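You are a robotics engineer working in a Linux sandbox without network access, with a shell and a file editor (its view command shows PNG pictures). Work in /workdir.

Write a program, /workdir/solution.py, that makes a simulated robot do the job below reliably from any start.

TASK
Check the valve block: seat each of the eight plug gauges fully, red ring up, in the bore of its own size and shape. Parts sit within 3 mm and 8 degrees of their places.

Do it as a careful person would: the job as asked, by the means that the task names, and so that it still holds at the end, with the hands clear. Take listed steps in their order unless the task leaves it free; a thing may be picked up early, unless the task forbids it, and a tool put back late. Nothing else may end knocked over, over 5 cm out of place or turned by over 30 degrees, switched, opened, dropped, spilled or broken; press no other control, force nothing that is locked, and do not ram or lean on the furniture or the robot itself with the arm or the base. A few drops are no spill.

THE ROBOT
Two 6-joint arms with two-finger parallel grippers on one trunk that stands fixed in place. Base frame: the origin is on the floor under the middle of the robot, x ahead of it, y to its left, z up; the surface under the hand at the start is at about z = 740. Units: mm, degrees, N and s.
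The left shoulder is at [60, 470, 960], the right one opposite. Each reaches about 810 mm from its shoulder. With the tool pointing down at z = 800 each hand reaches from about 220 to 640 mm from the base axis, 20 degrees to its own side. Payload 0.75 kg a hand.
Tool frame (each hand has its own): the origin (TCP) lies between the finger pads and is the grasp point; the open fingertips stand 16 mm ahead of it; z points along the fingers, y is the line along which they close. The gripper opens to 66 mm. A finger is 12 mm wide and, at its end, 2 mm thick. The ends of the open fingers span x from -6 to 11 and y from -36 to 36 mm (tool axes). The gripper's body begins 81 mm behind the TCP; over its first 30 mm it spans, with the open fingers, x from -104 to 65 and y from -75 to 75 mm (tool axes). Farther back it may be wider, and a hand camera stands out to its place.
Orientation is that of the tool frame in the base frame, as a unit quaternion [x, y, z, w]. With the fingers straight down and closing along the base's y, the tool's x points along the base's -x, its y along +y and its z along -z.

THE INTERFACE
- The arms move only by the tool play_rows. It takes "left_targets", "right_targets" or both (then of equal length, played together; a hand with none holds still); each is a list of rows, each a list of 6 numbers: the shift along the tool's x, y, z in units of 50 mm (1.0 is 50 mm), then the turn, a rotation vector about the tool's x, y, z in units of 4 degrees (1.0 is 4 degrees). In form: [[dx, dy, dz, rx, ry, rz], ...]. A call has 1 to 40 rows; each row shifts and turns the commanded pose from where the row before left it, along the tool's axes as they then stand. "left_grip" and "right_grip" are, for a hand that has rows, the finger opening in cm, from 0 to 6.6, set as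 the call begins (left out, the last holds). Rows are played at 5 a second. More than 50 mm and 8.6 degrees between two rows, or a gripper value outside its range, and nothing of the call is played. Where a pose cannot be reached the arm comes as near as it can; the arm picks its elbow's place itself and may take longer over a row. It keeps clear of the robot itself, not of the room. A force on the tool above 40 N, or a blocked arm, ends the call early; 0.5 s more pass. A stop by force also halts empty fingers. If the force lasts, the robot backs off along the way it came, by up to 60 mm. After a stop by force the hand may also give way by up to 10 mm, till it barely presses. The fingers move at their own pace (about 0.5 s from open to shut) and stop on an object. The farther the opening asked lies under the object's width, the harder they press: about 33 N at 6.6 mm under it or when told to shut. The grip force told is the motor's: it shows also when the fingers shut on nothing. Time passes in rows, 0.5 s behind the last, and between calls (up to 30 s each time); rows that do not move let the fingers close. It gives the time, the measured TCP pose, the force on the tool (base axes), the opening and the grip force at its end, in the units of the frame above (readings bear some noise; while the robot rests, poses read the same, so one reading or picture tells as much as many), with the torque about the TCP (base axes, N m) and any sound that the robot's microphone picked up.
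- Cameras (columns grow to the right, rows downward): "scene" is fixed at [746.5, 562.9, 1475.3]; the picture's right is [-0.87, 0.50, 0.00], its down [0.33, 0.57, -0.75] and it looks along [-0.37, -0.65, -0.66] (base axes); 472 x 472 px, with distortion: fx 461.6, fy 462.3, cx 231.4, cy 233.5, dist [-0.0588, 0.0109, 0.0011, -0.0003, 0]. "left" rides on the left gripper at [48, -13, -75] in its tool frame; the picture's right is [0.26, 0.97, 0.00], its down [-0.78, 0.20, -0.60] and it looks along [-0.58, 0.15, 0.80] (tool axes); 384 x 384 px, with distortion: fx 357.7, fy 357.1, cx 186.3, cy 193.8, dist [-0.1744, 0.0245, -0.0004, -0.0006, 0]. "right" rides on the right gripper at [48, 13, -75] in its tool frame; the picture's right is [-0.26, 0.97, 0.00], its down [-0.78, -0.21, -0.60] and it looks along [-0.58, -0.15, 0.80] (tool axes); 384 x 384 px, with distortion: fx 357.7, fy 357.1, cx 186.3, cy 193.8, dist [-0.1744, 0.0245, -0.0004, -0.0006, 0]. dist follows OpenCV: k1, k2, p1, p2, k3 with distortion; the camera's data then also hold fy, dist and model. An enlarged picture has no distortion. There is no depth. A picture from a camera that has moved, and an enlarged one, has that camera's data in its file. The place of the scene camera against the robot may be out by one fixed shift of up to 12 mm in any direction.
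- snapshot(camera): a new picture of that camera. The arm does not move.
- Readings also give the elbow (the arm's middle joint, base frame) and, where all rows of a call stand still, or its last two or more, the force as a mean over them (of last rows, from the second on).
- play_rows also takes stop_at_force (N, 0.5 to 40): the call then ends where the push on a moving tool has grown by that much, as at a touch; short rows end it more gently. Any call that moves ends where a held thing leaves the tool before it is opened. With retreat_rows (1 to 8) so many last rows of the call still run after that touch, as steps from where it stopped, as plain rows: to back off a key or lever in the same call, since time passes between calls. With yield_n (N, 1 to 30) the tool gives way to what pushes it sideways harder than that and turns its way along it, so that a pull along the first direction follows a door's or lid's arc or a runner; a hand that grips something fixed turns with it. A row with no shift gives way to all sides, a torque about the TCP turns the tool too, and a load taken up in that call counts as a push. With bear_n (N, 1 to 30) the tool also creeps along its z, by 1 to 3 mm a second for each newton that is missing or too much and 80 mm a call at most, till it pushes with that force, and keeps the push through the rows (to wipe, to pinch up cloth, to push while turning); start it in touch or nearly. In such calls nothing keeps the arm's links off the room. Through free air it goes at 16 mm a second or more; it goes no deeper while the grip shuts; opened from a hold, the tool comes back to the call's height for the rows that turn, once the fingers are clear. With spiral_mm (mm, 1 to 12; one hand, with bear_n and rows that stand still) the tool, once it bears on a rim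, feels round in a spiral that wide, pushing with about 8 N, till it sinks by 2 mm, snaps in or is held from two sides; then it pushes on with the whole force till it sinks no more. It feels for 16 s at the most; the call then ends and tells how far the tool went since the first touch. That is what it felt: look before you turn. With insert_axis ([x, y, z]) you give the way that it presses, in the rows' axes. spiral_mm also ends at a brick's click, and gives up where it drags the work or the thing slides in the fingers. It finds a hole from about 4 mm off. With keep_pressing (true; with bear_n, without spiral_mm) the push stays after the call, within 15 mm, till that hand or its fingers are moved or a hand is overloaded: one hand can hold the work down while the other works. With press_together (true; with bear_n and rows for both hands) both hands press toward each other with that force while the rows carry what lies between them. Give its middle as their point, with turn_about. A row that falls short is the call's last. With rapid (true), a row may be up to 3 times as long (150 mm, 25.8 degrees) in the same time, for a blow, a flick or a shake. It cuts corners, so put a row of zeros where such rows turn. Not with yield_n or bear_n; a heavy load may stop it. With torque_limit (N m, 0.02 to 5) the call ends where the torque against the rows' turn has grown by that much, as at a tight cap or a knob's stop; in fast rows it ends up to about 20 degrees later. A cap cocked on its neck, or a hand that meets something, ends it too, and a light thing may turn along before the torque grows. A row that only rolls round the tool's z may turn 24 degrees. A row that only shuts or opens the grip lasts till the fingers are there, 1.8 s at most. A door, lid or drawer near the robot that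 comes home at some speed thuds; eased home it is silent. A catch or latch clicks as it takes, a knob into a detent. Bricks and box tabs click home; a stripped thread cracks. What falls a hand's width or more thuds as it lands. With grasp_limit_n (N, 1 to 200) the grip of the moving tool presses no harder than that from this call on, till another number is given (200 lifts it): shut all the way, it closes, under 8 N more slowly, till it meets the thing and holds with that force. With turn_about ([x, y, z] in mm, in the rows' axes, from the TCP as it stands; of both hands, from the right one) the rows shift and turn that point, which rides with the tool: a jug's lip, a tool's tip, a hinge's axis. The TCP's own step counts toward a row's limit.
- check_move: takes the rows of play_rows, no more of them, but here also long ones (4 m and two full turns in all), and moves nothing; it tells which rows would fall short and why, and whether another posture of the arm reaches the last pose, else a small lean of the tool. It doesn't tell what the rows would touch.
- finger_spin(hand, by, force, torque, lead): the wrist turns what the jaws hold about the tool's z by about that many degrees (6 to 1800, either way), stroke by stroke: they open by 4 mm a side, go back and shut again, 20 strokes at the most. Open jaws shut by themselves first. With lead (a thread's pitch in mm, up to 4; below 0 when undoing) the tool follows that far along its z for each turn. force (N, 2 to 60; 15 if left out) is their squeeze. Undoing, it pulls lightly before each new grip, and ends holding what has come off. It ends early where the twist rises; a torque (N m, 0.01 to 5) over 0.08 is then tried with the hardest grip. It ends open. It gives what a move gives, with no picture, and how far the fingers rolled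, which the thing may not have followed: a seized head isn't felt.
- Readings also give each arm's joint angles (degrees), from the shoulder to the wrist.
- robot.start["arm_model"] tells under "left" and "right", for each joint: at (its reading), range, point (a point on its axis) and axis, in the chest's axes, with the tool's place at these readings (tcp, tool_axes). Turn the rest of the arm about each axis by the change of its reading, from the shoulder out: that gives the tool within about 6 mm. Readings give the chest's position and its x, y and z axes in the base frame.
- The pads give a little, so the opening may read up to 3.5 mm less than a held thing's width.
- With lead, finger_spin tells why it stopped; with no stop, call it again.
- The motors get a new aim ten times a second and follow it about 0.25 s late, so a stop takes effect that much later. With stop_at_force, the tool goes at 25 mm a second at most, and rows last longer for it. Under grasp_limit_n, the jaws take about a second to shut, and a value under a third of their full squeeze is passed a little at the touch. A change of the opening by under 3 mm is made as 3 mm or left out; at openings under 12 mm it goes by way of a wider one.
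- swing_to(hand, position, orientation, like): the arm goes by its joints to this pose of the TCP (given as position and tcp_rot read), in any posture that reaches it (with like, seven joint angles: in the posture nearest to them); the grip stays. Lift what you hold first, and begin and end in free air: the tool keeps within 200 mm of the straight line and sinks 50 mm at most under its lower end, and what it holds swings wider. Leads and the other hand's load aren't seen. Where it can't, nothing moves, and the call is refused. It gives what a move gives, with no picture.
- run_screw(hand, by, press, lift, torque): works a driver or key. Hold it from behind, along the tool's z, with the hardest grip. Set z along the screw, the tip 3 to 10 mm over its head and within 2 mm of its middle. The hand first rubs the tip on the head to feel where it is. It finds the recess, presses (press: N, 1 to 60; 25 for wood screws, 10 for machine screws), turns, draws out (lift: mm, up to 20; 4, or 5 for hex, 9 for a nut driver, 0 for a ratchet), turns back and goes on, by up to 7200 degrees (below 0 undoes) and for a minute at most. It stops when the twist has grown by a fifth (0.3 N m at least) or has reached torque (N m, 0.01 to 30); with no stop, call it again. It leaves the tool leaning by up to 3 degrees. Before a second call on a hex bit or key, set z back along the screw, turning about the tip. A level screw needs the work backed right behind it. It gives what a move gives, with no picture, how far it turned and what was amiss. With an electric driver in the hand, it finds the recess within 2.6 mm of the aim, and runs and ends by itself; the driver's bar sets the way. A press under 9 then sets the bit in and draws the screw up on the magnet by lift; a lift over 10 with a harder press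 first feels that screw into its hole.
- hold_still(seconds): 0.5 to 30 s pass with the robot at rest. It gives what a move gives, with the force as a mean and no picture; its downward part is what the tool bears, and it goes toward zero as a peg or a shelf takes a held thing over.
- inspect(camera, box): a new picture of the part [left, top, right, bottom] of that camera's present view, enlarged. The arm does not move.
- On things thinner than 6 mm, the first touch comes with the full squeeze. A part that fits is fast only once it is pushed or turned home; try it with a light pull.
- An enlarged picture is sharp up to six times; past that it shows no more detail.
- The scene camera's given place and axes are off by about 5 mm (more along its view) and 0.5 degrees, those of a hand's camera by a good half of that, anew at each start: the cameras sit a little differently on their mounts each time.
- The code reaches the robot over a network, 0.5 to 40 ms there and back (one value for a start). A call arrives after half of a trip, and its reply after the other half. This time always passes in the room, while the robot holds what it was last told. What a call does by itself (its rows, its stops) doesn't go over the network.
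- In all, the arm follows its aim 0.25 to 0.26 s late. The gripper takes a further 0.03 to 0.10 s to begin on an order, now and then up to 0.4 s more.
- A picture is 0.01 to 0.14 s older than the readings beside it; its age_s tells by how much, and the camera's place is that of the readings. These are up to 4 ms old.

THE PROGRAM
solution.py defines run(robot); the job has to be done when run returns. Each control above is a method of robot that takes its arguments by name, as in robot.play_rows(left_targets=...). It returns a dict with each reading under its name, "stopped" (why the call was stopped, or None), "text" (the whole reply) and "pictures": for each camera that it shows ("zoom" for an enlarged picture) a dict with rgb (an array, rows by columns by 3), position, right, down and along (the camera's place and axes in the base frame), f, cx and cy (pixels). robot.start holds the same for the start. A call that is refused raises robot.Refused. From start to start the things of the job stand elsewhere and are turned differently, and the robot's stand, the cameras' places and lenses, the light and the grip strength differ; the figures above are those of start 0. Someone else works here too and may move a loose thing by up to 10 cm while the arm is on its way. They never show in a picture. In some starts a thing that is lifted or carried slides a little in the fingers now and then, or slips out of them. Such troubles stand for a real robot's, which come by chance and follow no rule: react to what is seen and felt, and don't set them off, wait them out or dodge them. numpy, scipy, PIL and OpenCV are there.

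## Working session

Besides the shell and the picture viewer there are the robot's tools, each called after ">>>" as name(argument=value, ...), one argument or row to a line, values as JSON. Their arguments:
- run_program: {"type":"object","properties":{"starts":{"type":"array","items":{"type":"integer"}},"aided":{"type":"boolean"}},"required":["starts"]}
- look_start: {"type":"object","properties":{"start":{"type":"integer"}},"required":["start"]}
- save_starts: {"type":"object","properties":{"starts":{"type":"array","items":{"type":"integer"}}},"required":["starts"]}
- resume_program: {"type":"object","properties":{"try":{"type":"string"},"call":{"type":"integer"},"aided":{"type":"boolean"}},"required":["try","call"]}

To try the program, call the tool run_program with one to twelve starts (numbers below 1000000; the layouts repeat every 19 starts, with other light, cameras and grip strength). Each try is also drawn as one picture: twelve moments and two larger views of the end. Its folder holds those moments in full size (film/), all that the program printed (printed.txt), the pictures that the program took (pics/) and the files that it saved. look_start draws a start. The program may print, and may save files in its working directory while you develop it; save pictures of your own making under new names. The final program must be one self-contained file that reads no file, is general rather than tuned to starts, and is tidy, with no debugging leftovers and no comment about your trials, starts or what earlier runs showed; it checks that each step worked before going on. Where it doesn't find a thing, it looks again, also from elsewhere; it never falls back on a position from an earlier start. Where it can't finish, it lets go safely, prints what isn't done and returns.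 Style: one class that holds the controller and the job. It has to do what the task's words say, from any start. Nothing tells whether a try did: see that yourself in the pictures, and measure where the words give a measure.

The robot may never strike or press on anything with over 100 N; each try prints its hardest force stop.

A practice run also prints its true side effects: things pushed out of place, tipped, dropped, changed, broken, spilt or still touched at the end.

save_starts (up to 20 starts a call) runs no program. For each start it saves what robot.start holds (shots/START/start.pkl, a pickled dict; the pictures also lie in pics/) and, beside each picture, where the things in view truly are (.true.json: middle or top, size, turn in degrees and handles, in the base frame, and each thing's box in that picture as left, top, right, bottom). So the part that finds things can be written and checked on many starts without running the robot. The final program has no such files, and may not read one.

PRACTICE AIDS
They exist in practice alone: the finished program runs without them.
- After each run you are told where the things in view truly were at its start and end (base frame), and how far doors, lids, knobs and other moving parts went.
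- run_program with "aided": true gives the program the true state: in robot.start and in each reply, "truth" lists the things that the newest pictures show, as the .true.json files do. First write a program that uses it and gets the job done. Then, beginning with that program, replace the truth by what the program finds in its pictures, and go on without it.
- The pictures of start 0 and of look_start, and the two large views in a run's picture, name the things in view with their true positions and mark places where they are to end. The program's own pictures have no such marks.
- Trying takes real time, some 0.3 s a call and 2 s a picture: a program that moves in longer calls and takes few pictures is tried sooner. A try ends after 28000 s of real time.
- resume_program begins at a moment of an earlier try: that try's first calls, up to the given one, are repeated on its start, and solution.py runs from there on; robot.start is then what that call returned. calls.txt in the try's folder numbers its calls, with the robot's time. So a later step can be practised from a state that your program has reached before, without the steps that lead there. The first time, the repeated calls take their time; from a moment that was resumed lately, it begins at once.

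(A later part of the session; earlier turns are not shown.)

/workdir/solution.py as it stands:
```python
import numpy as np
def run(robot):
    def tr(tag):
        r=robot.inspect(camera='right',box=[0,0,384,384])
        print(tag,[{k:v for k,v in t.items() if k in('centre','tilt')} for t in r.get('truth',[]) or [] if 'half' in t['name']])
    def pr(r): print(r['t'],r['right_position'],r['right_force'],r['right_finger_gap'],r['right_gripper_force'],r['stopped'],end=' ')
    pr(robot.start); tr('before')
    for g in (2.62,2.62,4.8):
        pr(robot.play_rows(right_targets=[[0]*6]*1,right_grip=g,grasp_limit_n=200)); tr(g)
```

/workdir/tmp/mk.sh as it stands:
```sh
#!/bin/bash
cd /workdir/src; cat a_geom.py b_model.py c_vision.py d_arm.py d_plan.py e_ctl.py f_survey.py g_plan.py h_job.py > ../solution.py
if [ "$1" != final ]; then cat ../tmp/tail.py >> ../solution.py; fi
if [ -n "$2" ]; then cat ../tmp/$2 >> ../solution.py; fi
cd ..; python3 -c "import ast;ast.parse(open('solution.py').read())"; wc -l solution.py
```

```bash
cd /workdir; cat src/f_survey.py src/g_plan.py
```

```text
    def measure_grip(self, arm, views=None):
        """Find how the gauge sits in the fingers."""
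        pose, others = inv(arm.eye) @ arm.grip, self.bodies(arm, arm.held)
        views = views or [self.picture(arm, apply(pose, box(16, 16, 0, LENGTH)))]
        shape, turn = GAUGE[arm.held.kind], twist(arm.held.kind, 6)
        result = fit(views, shape, pose, others, [3, 3, 3, 3, 3, turn], (2.5, 1.5, 0.9, 0.6, 0.5))
        if result.share < 0.62:
            views = [self.picture(arm), *views]
            pivot = shift(TIP_X, 0, 9)
            for tilt in (0, -12, 12, -25, 25):
                start = match_colours(views[0], inv(arm.eye) @ pivot @ frame(ry(tilt)) @ inv(pivot) @ arm.grip, others, 15)
                start = fit(views, GAUGE[None], start, others, [8, 8, 8, 10, 10, 0.01], (4, 3, 2, 1.2)).pose
                result = max(result, fit(views, shape, start, others, [3, 3, 3, 3, 3, turn], (2, 1, 0.6, 0.5)), key=lambda r: r.share)
        if result.coloured < 0.35:
            raise RuntimeError("the gauge doesn't show between the fingers")
        arm.grip = arm.eye @ result.pose

    def filled(self):
        return [gauge.kind for gauge in self.gauges if gauge.seated]

    def place_block(self, pose, doubt):
        """Note a new pose of the block, and carry the seated gauges along."""
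        for gauge in self.gauges:
            if gauge.seated:
                gauge.pose = pose @ inv(self.block.pose) @ gauge.pose
        self.block = Record(pose=pose, doubt=doubt)

    def look_at_block(self, arm, bore=None):
        """Set the arm's errors by the block, and measure the grip in the same pictures; a bore gets a closer look."""
        wide, pose = self.picture(arm), inv(self.camera(arm)) @ self.block.pose
        seen = visible_edges(*solid_edges(BLOCK, pose), pose, self.bodies(arm), 2).seen
        views, flat = [wide], seen[:, :2] / seen[:, 2:]
        for corner in rectangle(-0.57, 0.57, -0.57, 0.57):
            if (np.abs(flat / corner - 0.5) < 0.5).all(1).sum() > 12:
                views.append(self.picture(arm, np.array([[*corner, 1], [0, 0, 1]]) * 100))
        if bore is not None:
            views.append(self.picture(arm, apply(pose @ bore, box(16, 16, 0, 15))))
        if arm.held:
            self.measure_grip(arm, views + [self.picture(arm, apply(inv(arm.eye) @ arm.grip, box(14, 14, 0, LENGTH)))])
        others = self.bodies(arm)
        reaches = (3, 2, 1.2, 0.7, 0.5, 0.4)
        result = fit(views, BLOCK, pose, others, [2, 2, 2, 0.6, 0.6, 0.6], reaches)
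        if bore is None and (result.share < 0.65 or not arm.located):
            start = match_block(wide, pose, 40, (-6, -3, 0, 3, 6), (-14, 0, 14), self.filled())
            starts = [fit([wide], BLOCK, start, others, [20, 20, 20, 4, 4, 4], (5, 4, 3, 2)).pose]
            starts += [match_block(wide, pose, 12, [0], [0], self.filled())] + [pose @ shift(*step, 0) for step in polygon(6, 4)]
            result = max(result, *(fit(views, BLOCK, start, others, [3, 3, 3, 1, 1, 1], reaches) for start in starts),
                         key=lambda result: result.share)
        if bore is not None and result.count < 40:
            return
        moved = np.linalg.norm((inv(pose) @ result.pose)[:2, 3])
        if result.share < 0.48 - 0.02 * len(self.filled()) or (arm.located and moved > 15):
            raise RuntimeError("the block isn't where it was")
        block = Record(pose=self.block.pose, doubt=self.block.doubt)
        self.learn(arm, block, result)
        self.place_block(block.pose, [0.2, 0.2, 0, 0, 0, 0.05])
        arm.located = True

    def view_block(self, arm, near, kind=None):
        """Go where the block shows well, most of all the bore of this kind, and look at it."""
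        parts = [(part.points[part.points[:, 2] == 0][::4], 3.0 if name == kind else 1.0)
                 for part, name in zip(BLOCK, ["outline", *BORES]) if name not in self.filled()]
        points = apply(self.block.pose, np.vstack([points for points, _ in parts]))
        weights = np.concatenate([np.full(len(points), weight) for points, weight in parts])
        self.travel(arm, self.viewpoint(arm, points, weights, near))
        self.look_at_block(arm)

    def overlook(self, arm):
        """Take the open hand to where the whole block shows, from a somewhat different side after each setback."""
        middle = self.block.pose[:3, 3]
        near = frame(pointing(heading(middle - arm.shoulder) + 25 * wrap(self.setbacks, 3), 5), middle)
        self.travel(arm, self.viewpoint(arm, apply(self.block.pose, box(60, 105, 0, 0)), np.ones(8), near), 66)

    def locate(self, arm):
        """Before an arm's first work, find its fingers before its camera, and the arm against the block."""
        if arm.located:
            return
        self.park(self.arms[arm.side < 0])
        self.overlook(arm)
        result = find_fingers(self.picture(arm), inv(arm.eye), arm.gap)
        if result.share > 0.3:
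            arm.eye = inv(result.pose)
        self.look_at_block(arm)

    def rate_kinds(self, gauge, view, pose, others, weight):
        """Add what a view says about a standing gauge's kind and turn; gives the fit for each likely kind."""
        ends, fits = likely_ends(view, pose, others), {}
        likely = {*sorted(ends, key=lambda kind: -ends[kind][0])[:3], gauge.kind} - {None}
        for kind in likely:
            period, turn = BORES[kind][0], ends[kind][1]
            start = pose @ frame(rz(wrap(turn, period) if period else 0))
            fits[kind] = fit([view], GAUGE[kind], start, others, [3, 3, 3, 1, 1, twist(kind, 10)], (1.5, 1, 0.6, 0.5))
        worst = min(result.share for result in fits.values())
        for index, kind in enumerate(BORES):
            gauge.votes[index] += weight * (ends[kind][0] + 2 * (fits[kind].share if kind in fits else worst))
            gauge.turns[kind] = heading((inv(pose) @ fits[kind].pose)[:3, 0]) if kind in fits else ends[kind][1]
        gauge.turns = {kind: heading(gauge.pose[:3, 0]) + turn for kind, turn in gauge.turns.items()}
        return fits

    def name_gauges(self):
        """Share out the kinds that are still wanted among the standing gauges, and turn each as its kind shows it."""
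        standing = [gauge for gauge in self.gauges if not gauge.seated and gauge.pose is not None and gauge.turns]
        taken = [gauge.kind for gauge in self.gauges if gauge.seated or gauge.pose is None]
        wanted = [index for index, kind in enumerate(BORES) if kind not in taken]
        votes = np.array([gauge.votes[wanted] for gauge in standing]).reshape(len(standing), len(wanted))
        names = dict(zip(*linear_sum_assignment(votes, maximize=True)))
        for index, gauge in enumerate(standing):
            kind = list(BORES)[wanted[names[index]]] if index in names else None
            if kind and kind != gauge.kind:
                gauge.pose = frame(rz(gauge.turns[kind]), gauge.pose[:3, 3])
            gauge.kind = kind

    def doubles(self, arm, pose, without=None):
        """Whether a gauge that a camera shows at this pose is another one that the map already has."""
        eye = self.camera(arm)[:3, 3]
        sight = unit(apply(pose, 48 * UP) - eye)
        return any(gauge.pose[:3, 2] @ pose[:3, 2] > 0.9 and np.linalg.norm(np.cross(sight, apply(gauge.pose, 48 * UP) - eye)) < 19
                   for gauge in self.gauges if gauge is not without and gauge.pose is not None)

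    def look_at_gauge(self, arm, gauge, reach, naming=False):
        """Find a loose gauge with the hand's camera, within reach of where the map has it."""
        pose, others = inv(self.camera(arm)) @ gauge.pose, self.bodies(arm, gauge)
        seen = apply(pose, box(9, 9, 30, 71))
        if not naming and (np.abs(seen[:, :2]) < 0.55 * seen[:, 2:]).all(1).sum() < 4:
            return
        view = self.picture(arm, apply(pose, box(12 + reach, 12 + reach, 0, LENGTH)))
        turn = 1.5 if upright(gauge.pose) else 8
        start = match_colours(view, pose, others, reach)
        result = fit([view], GAUGE[None], start, others, [reach, reach, reach, turn, turn, 0.01], (3, 3, 2, 1, 0.6))
        if result.coloured < 0.45 or (naming and self.doubles(arm, self.camera(arm) @ result.pose, gauge)):
            raise RuntimeError("a gauge isn't where it was")
        if naming and upright(gauge.pose):
            kind, fits = gauge.kind, self.rate_kinds(gauge, view, result.pose, others, 4)
            self.name_gauges()
            if gauge.kind == kind and kind:
                gauge.pose, result = frame(rz(gauge.turns[kind]), gauge.pose[:3, 3]), fits[kind]
            else:
                return
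        elif gauge.kind:
            result = fit([view], GAUGE[gauge.kind], result.pose, others, [3, 3, 3, turn, turn, twist(gauge.kind, 5)], (1.5, 1, 0.6, 0.5))
        self.learn(arm, gauge, result)

    def sits(self, arm, gauge):
        """Whether a camera shows the gauge fully down in its bore."""
        pose = inv(self.camera(arm)) @ gauge.pose
        view = self.picture(arm, apply(pose, box(18, 18, BORE_DEPTH, LENGTH + 10)))
        spread = [0.7, 0.7, 5, 0.3, 0.3, twist(gauge.kind, 2)]
        result = fit([view], GAUGE[gauge.kind], pose, self.bodies(arm, gauge), spread, (3, 2, 1.2, 0.7))
        return result.coloured > 0.4 and (inv(pose) @ result.pose)[2, 3] < 3

    # ------------------------------------------------------------ surveying

    def check_seated(self):
        """Drop from the map each seated gauge that neither the scene camera nor a closer look finds in its bore."""
        doubtful = [gauge for gauge in self.gauges if gauge.seated and not self.sits(None, gauge)]
        if doubtful and not self.holder():
            arm = min(self.arms, key=lambda arm: np.linalg.norm(arm.shoulder - self.block.pose[:3, 3]))
            self.overlook(arm)
            self.look_at_block(arm)
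            for gauge in doubtful:
                gauge.seated = self.sits(arm, gauge)
            self.gauges = [gauge for gauge in self.gauges if gauge.seated]
            self.park(arm)

    def block_guesses(self, arm, wide):
        """Enlarged pictures and poses from which to fit the block: where the map has it, then wherever it seems to show."""
        camera, filled = self.camera(arm), self.filled()
        if self.block:
            pose = inv(camera) @ self.block.pose
            yield self.picture(arm, apply(pose, box(58, 104, -26, 0))), pose
        start = match_block(wide, inv(camera) @ shift(*WORK_MIDDLE, BLOCK_TOP), 300, range(0, 360, 4), [0], filled)
        view = self.picture(arm, apply(start, box(66, 112, -26, 0)))
        pose = match_block(view, start, 9, [*range(-4, 5, 2), *range(176, 185, 2)], [0], filled)
        for step in [(0, 0), *polygon(6, 5), *polygon(10, 11)]:
            yield view, pose @ shift(*step, 0)

    def find_block(self, arm, wide):
        """Search a whole picture for the block, and measure it in an enlarged one; tells whether it is there."""
        camera = self.camera(arm)
        for view, pose in self.block_guesses(arm, wide):
            hiding = [(body, pose @ bore_pose(kind) @ shift(0, 0, -BORE_DEPTH)) for kind in self.filled() for body in GAUGE[kind]]
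            hiding += [(body, inv(arm.eye)) for body in finger_solids(arm.gap)] if arm else []
            result = fit([view], BLOCK, pose, hiding, [10, 10, 10, 1, 1, 3], (4, 3, 2, 1.2, 0.8))
            if result.share > 0.36 and result.count > 120:
                break
        else:
            return False
        found = camera @ result.pose
        if not self.block and not arm:
            self.scene = shift(0, 0, BLOCK_TOP - found[2, 3]) @ self.scene
        found = frame(rz(heading(found[:3, 0])), [*found[:2, 3], BLOCK_TOP])
        change = log(inv(self.block.pose) @ found) if self.block else np.full(6, np.inf)
        if np.linalg.norm(change[:3]) > 7 or abs(change[5]) > 3:
            self.place_block(found, [5, 5, 0, 0, 0, 2] if self.block else [0.2, 0.2, 0, 0, 0, 0.05])
        return True

    def find_gauges(self, arm, wide):
        """Take a closer look at each patch of green that no known gauge accounts for."""
        camera, tried = self.camera(arm), []
        while len(self.gauges) < len(BORES) and len(tried) < 12:
            patches = green_patches(wide, camera, stray_colours(wide, camera, self.bodies(arm), 8 if arm else 3))
            places = [place for place in patches if all(np.linalg.norm(place - other) > 15 for other in tried)]
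            if not places:
                break
            view, others = self.picture(arm, apply(inv(camera), places[0] + box(40, 40, -25, 45))), self.bodies(arm)
            score, pose = guess_gauge(view, camera, stray_colours(view, camera, others, 1), (0, 25, 45, 70, 90))
            if score < 0.5 or not self.add_gauge(arm, pose):
                tried.append(places[0])
        if not arm:
            self.clutter = green_patches(wide, camera, stray_colours(wide, camera, self.bodies(arm), 9))

    def footing(self, eye, handle):
        """The foot of an upright gauge whose handle shows at this point: in a bore, on the block or on the table."""
        def foot(height):
            return np.r_[(eye + (handle - eye) * (height + 50 - eye[2]) / (handle - eye)[2])[:2], height]

        def on_block(point):
            return (np.abs(apply(inv(self.block.pose), point)[:2]) < [46, 92]).all()

        feet = [foot(BLOCK_TOP - BORE_DEPTH)]
        if all(np.linalg.norm(self.seat_pose(kind)[:3, 3] - feet[0]) > 5 for kind in BORES):
            feet = [foot(height) for height in (TABLE, BLOCK_TOP) if on_block(foot(height)) == (height == BLOCK_TOP)]
        return min(feet or [foot(BLOCK_TOP - 9)], key=lambda point: abs(point[2] + 50 - handle[2]))

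    def add_gauge(self, arm, pose):
        """Measure what looks like a gauge at about this pose, and enter it in the map if it is one."""
        camera, others = self.camera(arm), self.bodies(arm)
        view = self.picture(arm, apply(inv(camera) @ pose, box(25, 25, -8, LENGTH + 8)))
        turn = 2 if upright(pose) else 15
        result = fit([view], GAUGE[None], inv(camera) @ pose, others, [20, 20, 20, turn, turn, 0.01], (5, 4, 3, 2, 1, 0.7))
        pose = camera @ result.pose
        if result.coloured < 0.45 or self.doubles(arm, pose):
            return False
        gauge = Record(kind=None, pose=pose, doubt=[10, 10, 10, 8, 8, 0], seated=False, misses=0, votes=np.zeros(len(BORES)),
                       turns={})
        if upright(pose):
            foot = self.footing(camera[:3, 3], apply(pose, 50 * UP))
            gauge.pose, gauge.doubt = frame(rz(heading(pose[:3, 0])), foot), [5, 5, 0 if foot[2] == TABLE else 8, 0, 0, 20]
            self.rate_kinds(gauge, view, result.pose, others, 1)
        self.gauges.append(gauge)
        return True

    def survey(self):
        """Map the block and the loose gauges with the scene camera, and with the hands' cameras where that misses any."""
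        for arm in self.arms:
            self.park(arm)
        self.gauges = [gauge for gauge in self.gauges if gauge.seated or gauge.pose is None]
        wide = self.picture(None)
        found = self.find_block(None, wide)
        self.table = map_table(wide, self.scene, self.block.pose[:3, 3] if self.block else WORK_MIDDLE)
        if found:
            self.check_seated()
            self.find_gauges(None, wide)
        for arm, azimuth in ((arm, azimuth * arm.side) for arm in self.arms for azimuth in (60, 35, 10)):
            if (found and len(self.gauges) == len(BORES)) or self.holder():
                break
            if found:
                self.locate(arm)
            self.park(self.arms[arm.side < 0])
            self.travel(arm, frame(pointing(azimuth, 0), arm.shoulder + rz(azimuth) @ [330, 0, 100]), 66)
            if found:
                self.find_gauges(arm, self.picture(arm))
            else:
                found = self.find_block(arm, self.picture(arm))
        if not found:
            raise RuntimeError("the block doesn't show")
        self.name_gauges()
        self.feet += [gauge.pose[:3, 3] for gauge in self.gauges if gauge.pose is not None and gauge.pose[2, 3] == TABLE]
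        feet = np.vstack([*self.feet, apply(self.block.pose, box(46, 92, 0, 0))])
        self.spots = bare_spots(self.table, [WORK_MIDDLE[0] - 130, 0], feet) or self.spots

    def check_scene(self):
        """Make sure that no gauge shows anywhere else than the map has it."""
        wide = self.picture(None)
        for place in green_patches(wide, self.scene, stray_colours(wide, self.scene, self.bodies(None), 11)):
            if all(np.linalg.norm(place - other) > 20 for other in self.clutter):
                raise RuntimeError("something on the table has moved")

    # ------------------------------------------------------------ planning

    def seat_pose(self, kind):
        return self.block.pose @ bore_pose(kind) @ shift(0, 0, -BORE_DEPTH)

    def posts(self, without):
        """The block and the other gauges as posts to keep clear of; a loose gauge gets a wider berth."""
        posts = [(*apply(self.block.pose, [0, y, RADIUS - 56]), 56) for y in (-52, 0, 52)]
        for gauge in self.gauges:
            if gauge is not without and gauge.pose is not None:
                for height in (70,) if upright(gauge.pose) else (12, 41, 70):
                    posts.append((*(apply(gauge.pose, height * UP) + 12 * UP), RADIUS + (0 if gauge.seated else 5)))
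        return posts

    def pick_costs(self, arm, hands, pose, posts, gap=None):
        """For each grasp, the cost of putting the hand so to a gauge at this pose."""
        tools = pose @ hands
        slant = np.degrees(np.arccos(np.clip(-tools[..., 2, 2], -1, 1)))
        return effort(arm, tools, gap or opening(pose), posts, self.table) + excess(slant, 20, 20)

    def seat_costs(self, arm, gauge, hands, posts):
        """For each grasp, the cost of seating the gauge with it, and the gauge's turn in its bore."""
        seat, lean = self.seat_pose(gauge.kind), leaning(hands)
        cost = effort(arm, seat @ hands, RELEASE_GAP, posts, self.table, apply(seat, BORE_DEPTH * UP))
        cost += excess(lean, 20, 6) + excess(-lean, 3, 6) + np.where(np.abs(lean) > 40, np.inf, 0)
        return best_turn(cost, BORES[gauge.kind][0])

    def stand_costs(self, arm, gauge, hands):
        """For each grasp, the cost of standing the gauge on a bare spot and seating it from there, and its pose there."""
        posts = self.posts(gauge)
        best, poses = np.full(hands.shape[:2], np.inf), np.zeros(hands.shape)
        seating = [self.seat_costs(other, gauge, STANDING_GRASPS, posts)[0] if gauge.kind else 0 for other in self.arms]
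        for spot, tightness in self.spots:
            if room(spot[None, None], posts[3:])[0] < 30:
                continue
            picks = [self.pick_costs(other, STANDING_GRASPS, shift(*spot), posts) for other in self.arms]
            again = [min((np.roll(pick, -step, 1) + seat).min() for pick, seat in zip(picks, seating)) for step in range(72)]
            cost, turns = best_turn(effort(arm, shift(*spot) @ hands, OPEN_GAP, posts, self.table), 0, np.minimum(again, 40) + tightness)
            better = cost < best
            best[better], poses[better] = cost[better], shift(*spot) @ turns[better]
        return best + DETOUR, poses

    def lay_pose(self, arm):
        """Where to lay the held gauge level on a bare spot, turned so that it can be stood up from there."""
        posts, hands, best = self.posts(arm.held), spun([inv(arm.grip)]), (np.inf, None)
        standing = [self.stand_costs(other, arm.held, LYING_GRASPS)[0] for other in self.arms]
        for spot, tightness in self.spots:
            for azimuth in range(0, 360, 45):
                pose = frame(rz(azimuth) @ ry(90), spot + RADIUS * UP) @ shift(0, 0, -LENGTH / 2)
                cost = effort(arm, pose @ hands, LYING_GAP, posts, self.table)[0] + 3 * tightness
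                cost += excess(-room(apply(pose, box(0, 0, 0, LENGTH))[None], posts)[0], -30, 5)
                if cost.min() < best[0]:
                    again = min((self.pick_costs(other, LYING_GRASPS, pose, posts) + stand).min()
                                for other, stand in zip(self.arms, standing))
                    best = min(best, (cost.min() + min(again, 2 * RELAY), pose @ TURNS[cost.argmin()]), key=lambda pair: pair[0])
        return best[1]

    def rest_pose(self, arm):
        """A tool pose that brings the held gauge down on a bare spot: upright if the grip allows, else with the fingers down."""
        down = frame(pointing(0, 0))
        down[2, 3] = -apply(down, np.vstack([apply(arm.grip, box(8, 8, 0, LENGTH)), hand_points(OPEN_GAP)[0]]))[:, 2].min()
        tools = np.array([shift(*spot) @ spun([inv(arm.grip), down]) for spot, _ in self.spots])
        cost = effort(arm, tools, OPEN_GAP, self.posts(arm.held), self.table) + [[0], [RELAY]]
        if not np.isfinite(cost).any():
            raise RuntimeError("no bare spot is within reach")
        return tools.reshape(-1, 4, 4)[cost.argmin()]

    def drag_step(self, arm, gauge, hand, gap):
        """The shift that takes a lying gauge over open table to where it is easiest to take; it varies after a setback."""
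        ways, posts = level(polygon(16, 1), 0), self.posts(gauge)
        swept = apply(gauge.pose, np.outer([5, 41, 77], UP))[:, None, None] + ways * np.array([20, 35, 50, 65])[:, None, None]
        cost = -np.minimum(space_at(self.table, swept), 30).sum((0, 1)) / 6 - 3 * ways @ rz(140 * self.setbacks)[0]
        cost += 3 * np.clip(15 - room(swept.reshape(-1, len(ways), 3).swapaxes(0, 1), posts[3:]), 0, 30)
        cost += 15 * (gap == DRAG_GAP) * (ways @ gauge.pose[:3, 2]) ** 2
        for index, there in enumerate(shift(*DRAG_WAY * way) @ gauge.pose for way in ways):
            again = min(self.pick_costs(other, LYING_GRASPS, there, posts).min() for other in self.arms)
            cost[index] += min(again, 50) + min(effort(arm, (there @ hand)[None], gap, posts[3:], self.table)[0], 80)
        return shift(*DRAG_WAY * ways[cost.argmin()])

    def drag_options(self, gauge):
        """For pinching and for straddling a lying gauge: the cost of each grasp with each arm, the grasps and the gap."""
        posts = self.posts(gauge)
        pinches = np.array([self.pick_costs(arm, PINCHES, gauge.pose, posts) for arm in self.arms])
        cradles = np.array([self.pick_costs(arm, CRADLES, gauge.pose, posts[3:], DRAG_GAP) for arm in self.arms])
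        cradles += np.where(np.abs((gauge.pose @ CRADLES)[..., 2, 1]) < 0.35, 3, np.inf)
        return [(pinches, PINCHES, LYING_GAP), (cradles, CRADLES, DRAG_GAP)]

    def plan(self, gauge):
        """The cost of each grasp of a loose gauge with each arm, the grasps, and how urgent the gauge is.

        It is urgent if it or its bore will be much harder to get at once the other bores are filled.
        """
        hands, posts = STANDING_GRASPS if upright(gauge.pose) else LYING_GRASPS, self.posts(gauge)
        crowded = [(*apply(self.seat_pose(kind), LENGTH * UP), RADIUS) for kind in BORES if kind != gauge.kind]
        picks, late = (np.array([self.pick_costs(arm, hands, gauge.pose, around) for arm in self.arms])
                       for around in (posts, posts[:3] + crowded))
        cost = picks + (np.inf if upright(gauge.pose) else RELAY)
        urgency = max(0, min(late.min(), 40) - min(picks.min(), 40)) + 2 * (not upright(gauge.pose))
        if gauge.kind:
            now, later = (np.array([self.seat_costs(arm, gauge, hands, around)[0] for arm in self.arms]) for around in (posts, crowded))
            cost = picks + now
            urgency += min((picks + later).min(), later.min() + DETOUR, 99) - min(cost.min(), now.min() + DETOUR, 99)
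        if cost.min() > DETOUR + 2:
            cost = np.minimum(cost, picks + [self.stand_costs(arm, gauge, hands)[0] for arm in self.arms])
        return cost, hands, urgency

    def choose(self):
        """The next step with its arm, gauge, grasp and gap; a lying gauge that is hard to take where it is gets dragged."""
        choices = []
        for gauge in (gauge for gauge in self.gauges if not gauge.seated):
            (cost, hands, urgency), step, gap = self.plan(gauge), self.pick, opening(gauge.pose)
            tries = sum(np.linalg.norm(tool[:3, 3] - apply(gauge.pose, 41 * UP)) < 52 for arm in self.arms for tool in arm.failed)
            if not upright(gauge.pose) and (tries % 2 or cost.min() > RELAY + 8):
                drag = min(self.drag_options(gauge), key=lambda option: option[0].min() + 10 * tries * (option[2] != DRAG_GAP))
                if drag[0].min() < (np.inf if tries % 2 else cost.min() - RELAY - 6):
                    (cost, hands, gap), step, urgency = drag, self.drag, urgency - 3
            if np.isfinite(cost.min()) and tries < 10:
                side, lean, turn = np.unravel_index(cost.argmin(), cost.shape)
                arm, hand = self.arms[side], hands[lean, turn]
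                alone, hemmed = (effort(arm, (gauge.pose @ hand)[None], gap, posts, self.table)[0]
                                 for posts in ([], self.posts(gauge)[3:]))
                choices.append((0.05 * cost.min() + hemmed - alone - urgency + tries, step, arm, gauge, hand, gap))
        return min(choices, key=lambda choice: choice[0])[1:] if choices else None
```

```bash
cd /workdir; cat src/h_job.py; cat tmp/tail.py; cat tmp/ed.py
```

```text
    # ------------------------------------------------------------ handling

    def approach(self, arm, gauge, hand, gap):
        """Bring the tool close above this pose in a gauge's frame; tells whether the plan still holds after a closer look."""
        self.park(self.arms[arm.side < 0])
        self.locate(arm)
        kind, planned = gauge.kind, gauge.pose
        arm.failed.append(planned @ hand)
        points = apply(planned, box(22, 22, 20, LENGTH))
        self.travel(arm, self.viewpoint(arm, points, np.ones(8), planned @ hand, gauge), OPEN_GAP)
        self.look_at_gauge(arm, gauge, 18, naming=True)
        change = log(inv(planned) @ gauge.pose)
        if gauge.kind != kind or np.linalg.norm(change[:3]) > 15 or np.linalg.norm(change[3:]) > 12:
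            arm.failed.pop()
            return False
        self.travel(arm, gauge.pose @ hand)
        self.check_scene()
        self.glide(arm, shift(0, 0, 42) @ gauge.pose @ hand)
        self.look_at_gauge(arm, gauge, 8)
        if gap != OPEN_GAP:
            self.set_gap(arm, gap)
        return True

    def reach(self, arm, gauge, hand):
        """Lower the open fingers round a gauge; beside a lying one, the table may stop them a little short."""
        self.glide(arm, gauge.pose @ hand, 8, free=upright(gauge.pose))
        self.look_at_gauge(arm, gauge, 5)
        for strokes in range(4):
            miss = np.linalg.norm((self.tool(arm) - gauge.pose @ hand)[:3, 3] * [1, 1, 0.6])
            if miss < 1.8 + 0.5 * strokes:
                return
            if strokes == 3 or (strokes and miss > 6):
                break
            self.stroke(arm, gauge.pose @ hand)
        arm.trim = np.zeros(6)
        if upright(gauge.pose) or miss > 9:
            raise RuntimeError("the hand doesn't get to the gauge")

    def drag(self, arm, gauge, hand, gap):
        """Draw a lying gauge over the table, with the fingers shut on one of its ends or pressed astride its handle."""
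        if not self.approach(arm, gauge, hand, gap):
            return
        step = self.drag_step(arm, gauge, hand, gap)
        if gap == DRAG_GAP:
            tool = shift(0, 0, -10) @ gauge.pose @ hand
            self.stroke(arm, shift(0, 0, 14) @ tool)
            self.push(arm, (self.tool(arm) - tool)[2, 3])
        else:
            self.reach(arm, gauge, hand)
            self.set_gap(arm, 0)
            tool = shift(0, 0, 2) @ self.tool(arm)
        self.glide(arm, step @ tool, 4, free=False)
        self.set_gap(arm, gap)
        self.survey()

    def pick(self, arm, gauge, hand, gap):
        """Take a gauge with the tool at this pose in the gauge's frame, and lift it."""
        if not self.approach(arm, gauge, hand, gap):
            return
        self.reach(arm, gauge, hand)
        self.set_gap(arm, 0)
        if not 19 < arm.gap < 25:
            raise RuntimeError("the fingers didn't close on the handle")
        arm.failed.pop()
        if upright(gauge.pose) and not gauge.doubt[2]:
            self.spots.append((gauge.pose[:3, 3], 1.0))
        arm.held, arm.grip, gauge.pose, gauge.misses = gauge, inv(self.tool(arm)) @ gauge.pose, None, 0
        self.rise(arm)

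    def let_go(self, arm, gap):
        gauge, arm.held = arm.held, None
        gauge.pose = self.tool(arm) @ arm.grip
        self.set_gap(arm, gap)
        return gauge

    def ease_off(self, arm):
        """Slacken the grip by steps before letting go, so that a standing gauge settles on its foot instead of being pulled over."""
        for squeeze in (10, 4, 1):
            self.send_rows(arm, [arm.aim] * 3, 0, squeeze)
        self.send_rows(arm, [arm.aim] * 3, 2 * RADIUS + 3.5)

    def deliver(self, arm):
        """Seat the held gauge if this grip is fit for that, else put it on the table for a better one."""
        gauge = arm.held
        self.park(self.arms[arm.side < 0])
        self.rise(arm)
        if gauge.misses > 3:
            return self.put_down(arm)
        self.measure_grip(arm)
        hands, cost = spun([inv(arm.grip)]), np.inf
        if gauge.kind and gauge.misses < 2:
            cost, turn = (values[0, 0] for values in self.seat_costs(arm, gauge, hands, self.posts(gauge)))
        if cost > DETOUR:
            detour, pose = (values[0, 0] for values in self.stand_costs(arm, gauge, hands))
            if detour < cost and (detour < RELAY + 10 or abs(leaning(inv(arm.grip))) < 75):
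                return self.stand(arm, pose)
        return self.seat(arm, turn) if np.isfinite(cost) else self.put_down(arm)

    def touch_down(self, arm, tool):
        """Lower the held gauge towards this pose of the tool, and on until the table holds it back."""
        self.stroke(arm, shift(0, 0, 7) @ tool)
        for depth in (-4, -9, -14):
            self.glide(arm, shift(0, 0, depth) @ tool, 3, free=False)
            if (self.tool(arm) - tool)[2, 3] > depth + 2.5:
                return
        raise RuntimeError("the gauge finds no table")

    def put_down(self, arm):
        """Lower the held gauge to a bare spot and let go: level if it is held across the fingers, else as the grip allows."""
        pose = self.lay_pose(arm) if abs(leaning(inv(arm.grip))) > 45 else None
        tool = self.rest_pose(arm) if pose is None else pose @ inv(arm.grip)
        arm.failed.append(tool)
        self.travel(arm, tool)
        self.glide(arm, shift(0, 0, 25) @ tool)
        self.touch_down(arm, tool)
        tool[2, 3] = self.tool(arm)[2, 3]
        self.stroke(arm, shift(0, 0, 4) @ tool)
        self.push(arm, (self.tool(arm) - tool)[2, 3] + 2)
        self.let_go(arm, OPEN_GAP)
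        arm.failed.pop()
        self.survey()

    def stand(self, arm, pose):
        """Feel for the table with the gauge's tip, then set the gauge down squarely at that height."""
        def hand(height):
            return shift(0, 0, height) @ pose @ inv(arm.grip)

        def tip():
            return log(inv(pose) @ self.tool(arm) @ arm.grip)

        arm.failed.append(hand(0))
        self.travel(arm, hand(0))
        self.check_scene()
        self.glide(arm, hand(25))
        self.measure_grip(arm)
        self.touch_down(arm, hand(0))
        self.measure_grip(arm)
        table = tip()[2]
        if table > 7:
            raise RuntimeError("something is in the way of the gauge")
        for _ in range(4):
            self.stroke(arm, hand(table + 2.5))
            self.measure_grip(arm)
            self.push(arm, tip()[2] - table + 1)
            self.measure_grip(arm)
            if np.linalg.norm(tip()[3:5]) < 1.5 and tip()[2] < table + 1.2:
                break
        self.ease_off(arm)
        gauge = self.let_go(arm, OPEN_GAP + 4)
        arm.failed.pop()
        gauge.pose, gauge.doubt = frame(rz(heading(gauge.pose[:3, 0])), [*gauge.pose[:2, 3], TABLE]), [5, 5, 0, 0, 0, 20]
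        self.look_at_gauge(arm, gauge, 5)
        self.rise(arm)
        if not gauge.kind:
            self.survey()

    def seat(self, arm, turn):
        """Put the held gauge into its bore, lifting and aiming again while its tip meets the top, and let go once it is in."""
        gauge = arm.held
        bore = bore_pose(gauge.kind) @ turn

        def hand(height, x=0, y=0):
            return self.block.pose @ bore @ shift(x, y, height) @ inv(arm.grip)

        def tip():
            return log(inv(self.block.pose @ bore) @ self.tool(arm) @ arm.grip)

        self.view_block(arm, hand(0), gauge.kind)
        self.travel(arm, hand(0))
        self.measure_grip(arm)
        self.glide(arm, hand(24))
        self.stroke(arm, hand(7))
        for x, y in [(0, 0)] * 2 + list(polygon(4, 0.8)):
            self.look_at_block(arm, bore)
            for strokes in range(4):
                self.stroke(arm, hand(2.5, x, y))
                if np.hypot(*(tip()[:2] - [x, y])) < 0.7 and tip()[2] < 4.5:
                    break
            self.push(arm, tip()[2] + 5)
            self.measure_grip(arm)
            if tip()[2] < -2.5:
                self.glide(arm, hand(-BORE_DEPTH - 1, x, y), 3, free=False)
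                self.measure_grip(arm)
                if tip()[2] < 4 - BORE_DEPTH:
                    break
            self.glide(arm, shift(0, 0, 7 - tip()[2]) @ self.tool(arm), 5, free=False)
        else:
            gauge.misses += 1
            self.rise(arm)
            return
        self.let_go(arm, RELEASE_GAP)
        gauge.pose = self.seat_pose(gauge.kind) @ turn
        gauge.seated = self.sits(arm, gauge)
        self.rise(arm)
        if not gauge.seated:
            raise RuntimeError("the gauge isn't down in its bore")

    # ------------------------------------------------------------ the whole job

    def holder(self):
        return next((arm for arm in self.arms if arm.held), None)

    def begin(self):
        self.survey()
        for arm in self.arms:
            self.locate(arm)
        return True

    def recover(self):
        """After a setback, feel whether a held gauge is still in the fingers, let go of anything else, and map the table anew."""
        for arm in self.arms:
            if arm.held:
                arm.held.misses += 1
                self.set_gap(arm, 0)
            elif self.reading[arm.name + "_gripper_force"] > 4:
                self.set_gap(arm, LYING_GAP)
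        self.survey()

    def advance(self):
        """Do the next step; gives True once even a new survey shows nothing more that can be done."""
        if self.holder():
            return self.deliver(self.holder())
        choice = self.choose()
        if not choice:
            self.survey()
            choice = self.choose()
        return choice[0](*choice[1:]) if choice else True

    def finish(self):
        """Put down what is still held and take the hands away."""
        if self.holder():
            self.put_down(self.holder())
        for arm in self.arms:
            self.park(arm)
        return True

    def repeat(self, step, limit):
        """Go on with a step until it tells that it is through, with a recovery after each setback."""
        failures = 0
        for _ in range(limit):
            try:
                if self.recover() if failures else step():
                    return
                failures = 0
            except (RuntimeError, self.robot.Refused) as setback:
                print("Looking again:", setback)
                self.setbacks, failures = self.setbacks + 1, failures + 1
                if failures > 4:
                    return

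    def run(self):
        self.repeat(self.begin, 6)
        self.repeat(self.advance, 100)
        self.repeat(self.finish, 5)
        missing = [kind for kind in BORES if kind not in self.filled()]
        print("Not seated: " + ", ".join(missing) if missing else "All eight gauges are seated.")


def run(robot):
    GaugeJob(robot).run()


# ===== DEV =====
import pickle, sys, time, traceback
np.set_printoptions(precision=1,suppress=True,linewidth=220)
LOG=[]; STR=[]; J=[None]; OFF={'square':45,'triangle':-30,'hexagon':30,'half round':90}; NP=[0,0]; OUT=[]
def between(a, b): return np.degrees(np.arccos(np.clip(unit(a) @ unit(b), -1, 1)))
def say(*a): OUT.append(' '.join(str(x) for x in a))
_fit=fit
def fit(views,shape,pose,others,spread,reaches):
    r=_fit(views,shape,pose,others,spread,reaches); who=sys._getframe(1).f_code.co_name
    name='block' if shape is BLOCK else next((str(k) for k in GAUGE if GAUGE[k] is shape),'fingers')
    if reaches[-1]<1.3 and name!='fingers':
        e=visible_edges(*solid_edges(shape,r.pose),r.pose,others+[(b,r.pose) for b in shape],1.25)
        res=np.full(len(e.points),np.nan)
        if len(e.points):
            for v in sorted(views,key=lambda v:v.f):
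                o,w=find_edges(v,e,.5); res[w]=o[w]
        for v in views:
            if not hasattr(v,'jpg'): v.jpg=dict(jpg=cv2.imencode('.jpg',v.rgb.astype(np.uint8),[1,93])[1].tobytes(),f=v.f,cx=v.centre[0],cy=v.centre[1])
        LOG.append((who,name,[v.jpg for v in views],pose,r.pose,e.points.astype(np.float32),res.astype(np.float32),r.share,r.coloured,[(a.name,a.gap,a.eye,a.grip if a.held else None,a.q,a.errors) for a in J[0].arms]))
    if reaches[-1]<1.3: say('    #%d'%(len(LOG)-1),who,name,'n%d s%.2f c%.2f'%(r.count,r.share,r.coloured),log(inv(pose)@r.pose))
    return r
class Spy:
    def __init__(s,robot): s.r=robot; s.start=robot.start; s.Refused=robot.Refused; s.truth={}; s.see(robot.start)
    def see(s,reply):
        for t in reply.get('truth',[]) or []:
            if 'plug' in t['name'] or 'valve' in t['name']: s.truth[t['name'].replace(' plug gauge','')]=t
        return reply
    def inspect(s,**k): NP[0]+=1; return s.see(s.r.inspect(**k))
    def __getattr__(s,n):
        def f(**k): NP[1]+=1; return getattr(s.r,n)(**k)
        return f
def wrapm(name,before=None,after=None):
    m=getattr(GaugeJob,name)
    def w(s,*a,**k):
        if before: before(s,*a,**k)
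        try: r=m(s,*a,**k)
        except RuntimeError as e:
            if not hasattr(e,'told'): e.told=1; say('!!',name,e)
            raise
        if after: after(s,r,*a,**k)
        return r
    setattr(GaugeJob,name,w)
def gl(s):
    T=s.robot.truth; d=np.array(T['valve block']['centre'][:2])-s.block.pose[:2,3] if T and s.block else 0
    for g in s.gauges:
        if g.seated or g.pose is None: continue
        c=apply(g.pose,[0,0,41]); x=''
        if T:
            k,t=min(((k,t) for k,t in T.items() if k in BORES),key=lambda kt:np.linalg.norm(np.array(kt[1]['centre'])-c-[*d,0]))
            x='truth %s %s yaw %.0f tilt %s'%('ok' if k==g.kind else 'WRONG '+k,c+[*d,0]-t['centre'],wrap(heading(g.pose[:3,0])-t['yaw']-OFF.get(k,0),BORES[k][0] or 1e-9),t['tilt'])
        v=np.sort(g.votes); say('  G',g.kind,c,'tilt %.0f'%between(g.pose[:3,2],UP),'margin %.2f'%(v[-1]-v[-2]),x)
TARGET=[None]
def pl(s,r,arm,path,gap=None,free=True,trust=None):
    if trust is None and not free: trust=0
    x=''
    if arm.held and TARGET[0]:
        t=log(inv(TARGET[0]())@s.tool(arm)@arm.grip)
        if t[2]<30 and np.hypot(*t[:2])<20: x='tip %s'%t
    e=log(inv(true_pose(arm,path[-1],arm.errors))@s.tool(arm)); big=np.linalg.norm(e[:3])>5 or np.linalg.norm(e[3:])>2
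    if x or big or gap==0: say('    play',NP[0]+NP[1],len(path),{None:'free',0:'push',.85:'stroke'}[trust],x,'OFF %s q %s'%(e,arm.q) if big else '','gap %s'%arm.gap if gap==0 else '')
    if x or trust==.85: STR.append((NP[0]+NP[1],arm.name,trust,np.array(path),arm.q,arm.aim,arm.errors,t if x else None,s.reading[arm.name+'_force']))
def tt(s): return 't=%.0f c=%d'%(s.reading['t'],NP[0]+NP[1])
wrapm('play',after=pl)
wrapm('push',after=lambda s,r,arm,d:pl(s,r,arm,[arm.q],trust=0))
wrapm('stroke',after=lambda s,r,arm,pose:pl(s,r,arm,[joints_for(arm,pose,arm.q[3])],trust=.85))
wrapm('survey',lambda s:say('SURVEY',tt(s)),lambda s,r:(say('  block',s.block.pose[:3,3],'%.1f'%heading(s.block.pose[:3,0]),'spots',len(s.spots),'clutter',s.clutter),gl(s)))
wrapm('pick',lambda s,arm,g,hand,gap:(TARGET.__setitem__(0,None),say('PICK',g.kind,arm.name,'lean',"%.0f"%leaning(hand),'az %.0f'%wrap(heading((g.pose@hand)[:3,1])-90-heading(g.pose[:3,3]-arm.shoulder)),g.pose[:3,3],tt(s))))
wrapm('seat',lambda s,arm,turn:(TARGET.__setitem__(0,lambda k=arm.held.kind:s.block.pose@bore_pose(k)@turn),say('SEAT',arm.held.kind,tt(s))),lambda s,r,arm,turn:say('  ->','HELD STILL' if arm.held else 'released'))
wrapm('stand',lambda s,arm,pose:(TARGET.__setitem__(0,lambda:pose),say('STAND',arm.held.kind,pose[:3,3],tt(s))))
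wrapm('put_down',lambda s,arm:say('LAY',arm.held.kind,tt(s)))
wrapm('drag',lambda s,arm,g,hand,gap:say('DRAG',gap,apply(g.pose,41*UP),arm.name,'%.0f'%leaning(hand),tt(s)))
for n in('look_at_block','look_at_gauge','check_scene','deliver','measure_grip'): wrapm(n)
def run(robot):
    j=J[0]=GaugeJob(Spy(robot)); t0=time.process_time()
    try: j.run()
    except Exception: say(traceback.format_exc()); print(traceback.format_exc()[-700:])
    finally:
        say('END',tt(j),'pictures',NP[0],'cpu %.0f'%(time.process_time()-t0)); print(OUT[-1]); open('trace.txt','w').write('\n'.join(OUT)+'\n'); pickle.dump(LOG,open('log.pkl','wb')); pickle.dump(STR,open('str.pkl','wb'))
_play=GaugeJob.play; _swing=GaugeJob.swing
def play(s,arm,path,gap=None,free=True):
    q0,a0=arm.q,arm.aim; SW.clear()
    try: _play(s,arm,path,gap,free)
    except RuntimeError as e:
        if 'should' in str(e): say('   ASTRAY from',q0,'aim',None if a0 is None else a0-q0,'goal',path[-1],'rows',[x-path[-1] for x in SW],'end',arm.q-path[-1],'trim',arm.trim,'roll',s.reading[arm.name+'_joint angles'][2],s.reading[arm.name+'_force'])
        raise
SW=[]
def swing(s,arm,*aims): SW.append(arm.q); _swing(s,arm,*aims)
GaugeJob.play=play; GaugeJob.swing=swing
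def sub(f,a,b,n=1):
    p='/workdir/src/'+f; s=open(p).read(); assert s.count(a)>=1,(f,a)
    if n==1: assert s.count(a)==1,(f,a,s.count(a))
    open(p,'w').write(s.replace(a,b))
def between(f,a,b,new):
    p='/workdir/src/'+f; s=open(p).read(); i=s.index(a); j=s.index(b,i) if b else len(s)
    open(p,'w').write(s[:i]+new+s[j:])
```

```bash
cd /workdir; cp -r src tmp/src_v6; tmp/mk.sh final; python3 - <<'E'
import ast,re,collections
s=open('solution.py').read(); t=ast.parse(s)
names=[]
for n in ast.walk(t):
    if isinstance(n,ast.FunctionDef): names.append(n.name)
for n in t.body:
    if isinstance(n,ast.Assign):
        for x in ast.walk(n.targets[0]):
            if isinstance(x,ast.Name): names.append(x.id)
for k in names:
    c=len(re.findall(r'\b'+k+r'\b',s))
    if c<2: print('unused',k)
for i,l in enumerate(s.split('\n'),1):
    if len(l)>130: print(i,len(l),l.strip()[:60])
print(collections.Counter(len(l)//10*10 for l in s.split('\n')))
# unused locals / args
for f in ast.walk(t):
    if isinstance(f,ast.FunctionDef):
        st={x.id for x in ast.walk(f) if isinstance(x,ast.Name) and isinstance(x.ctx,ast.Store)}|{a.arg for a in f.args.args}
        ld={x.id for x in ast.walk(f) if isinstance(x,ast.Name) and isinstance(x.ctx,ast.Load)}
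        if st-ld-{'_','self'}: print(f.name,st-ld-{'_','self'})
E
python3 -m pyflakes solution.py 2>&1 | head; python3 -m pycodestyle --max-line-length=132 solution.py 2>&1 | head -30
```

```text
1583 solution.py
unused __init__
137 131 return Record(**{**vars(body), "points": body.points[keep], 
935 134 result = max(result, fit(views, shape, start, others, [3, 3,
1039 131 return any(gauge.pose[:3, 2] @ pose[:3, 2] > 0.9 and np.lina
1062 137 result = fit([view], GAUGE[gauge.kind], result.pose, others,
1238 137 cost, turns = best_turn(effort(arm, shift(*spot) @ hands, OP
1300 136 now, later = (np.array([self.seat_costs(arm, gauge, hands, a
1400 133 """Slacken the grip by steps before letting go, so that a st
Counter({0: 254, 20: 188, 30: 171, 40: 151, 70: 111, 90: 110, 50: 105, 60: 104, 80: 97, 100: 91, 110: 75, 10: 62, 120: 52, 130: 13})
seat {'strokes'}
python3.13: No module named pyflakes
python3.13: No module named pycodestyle
```

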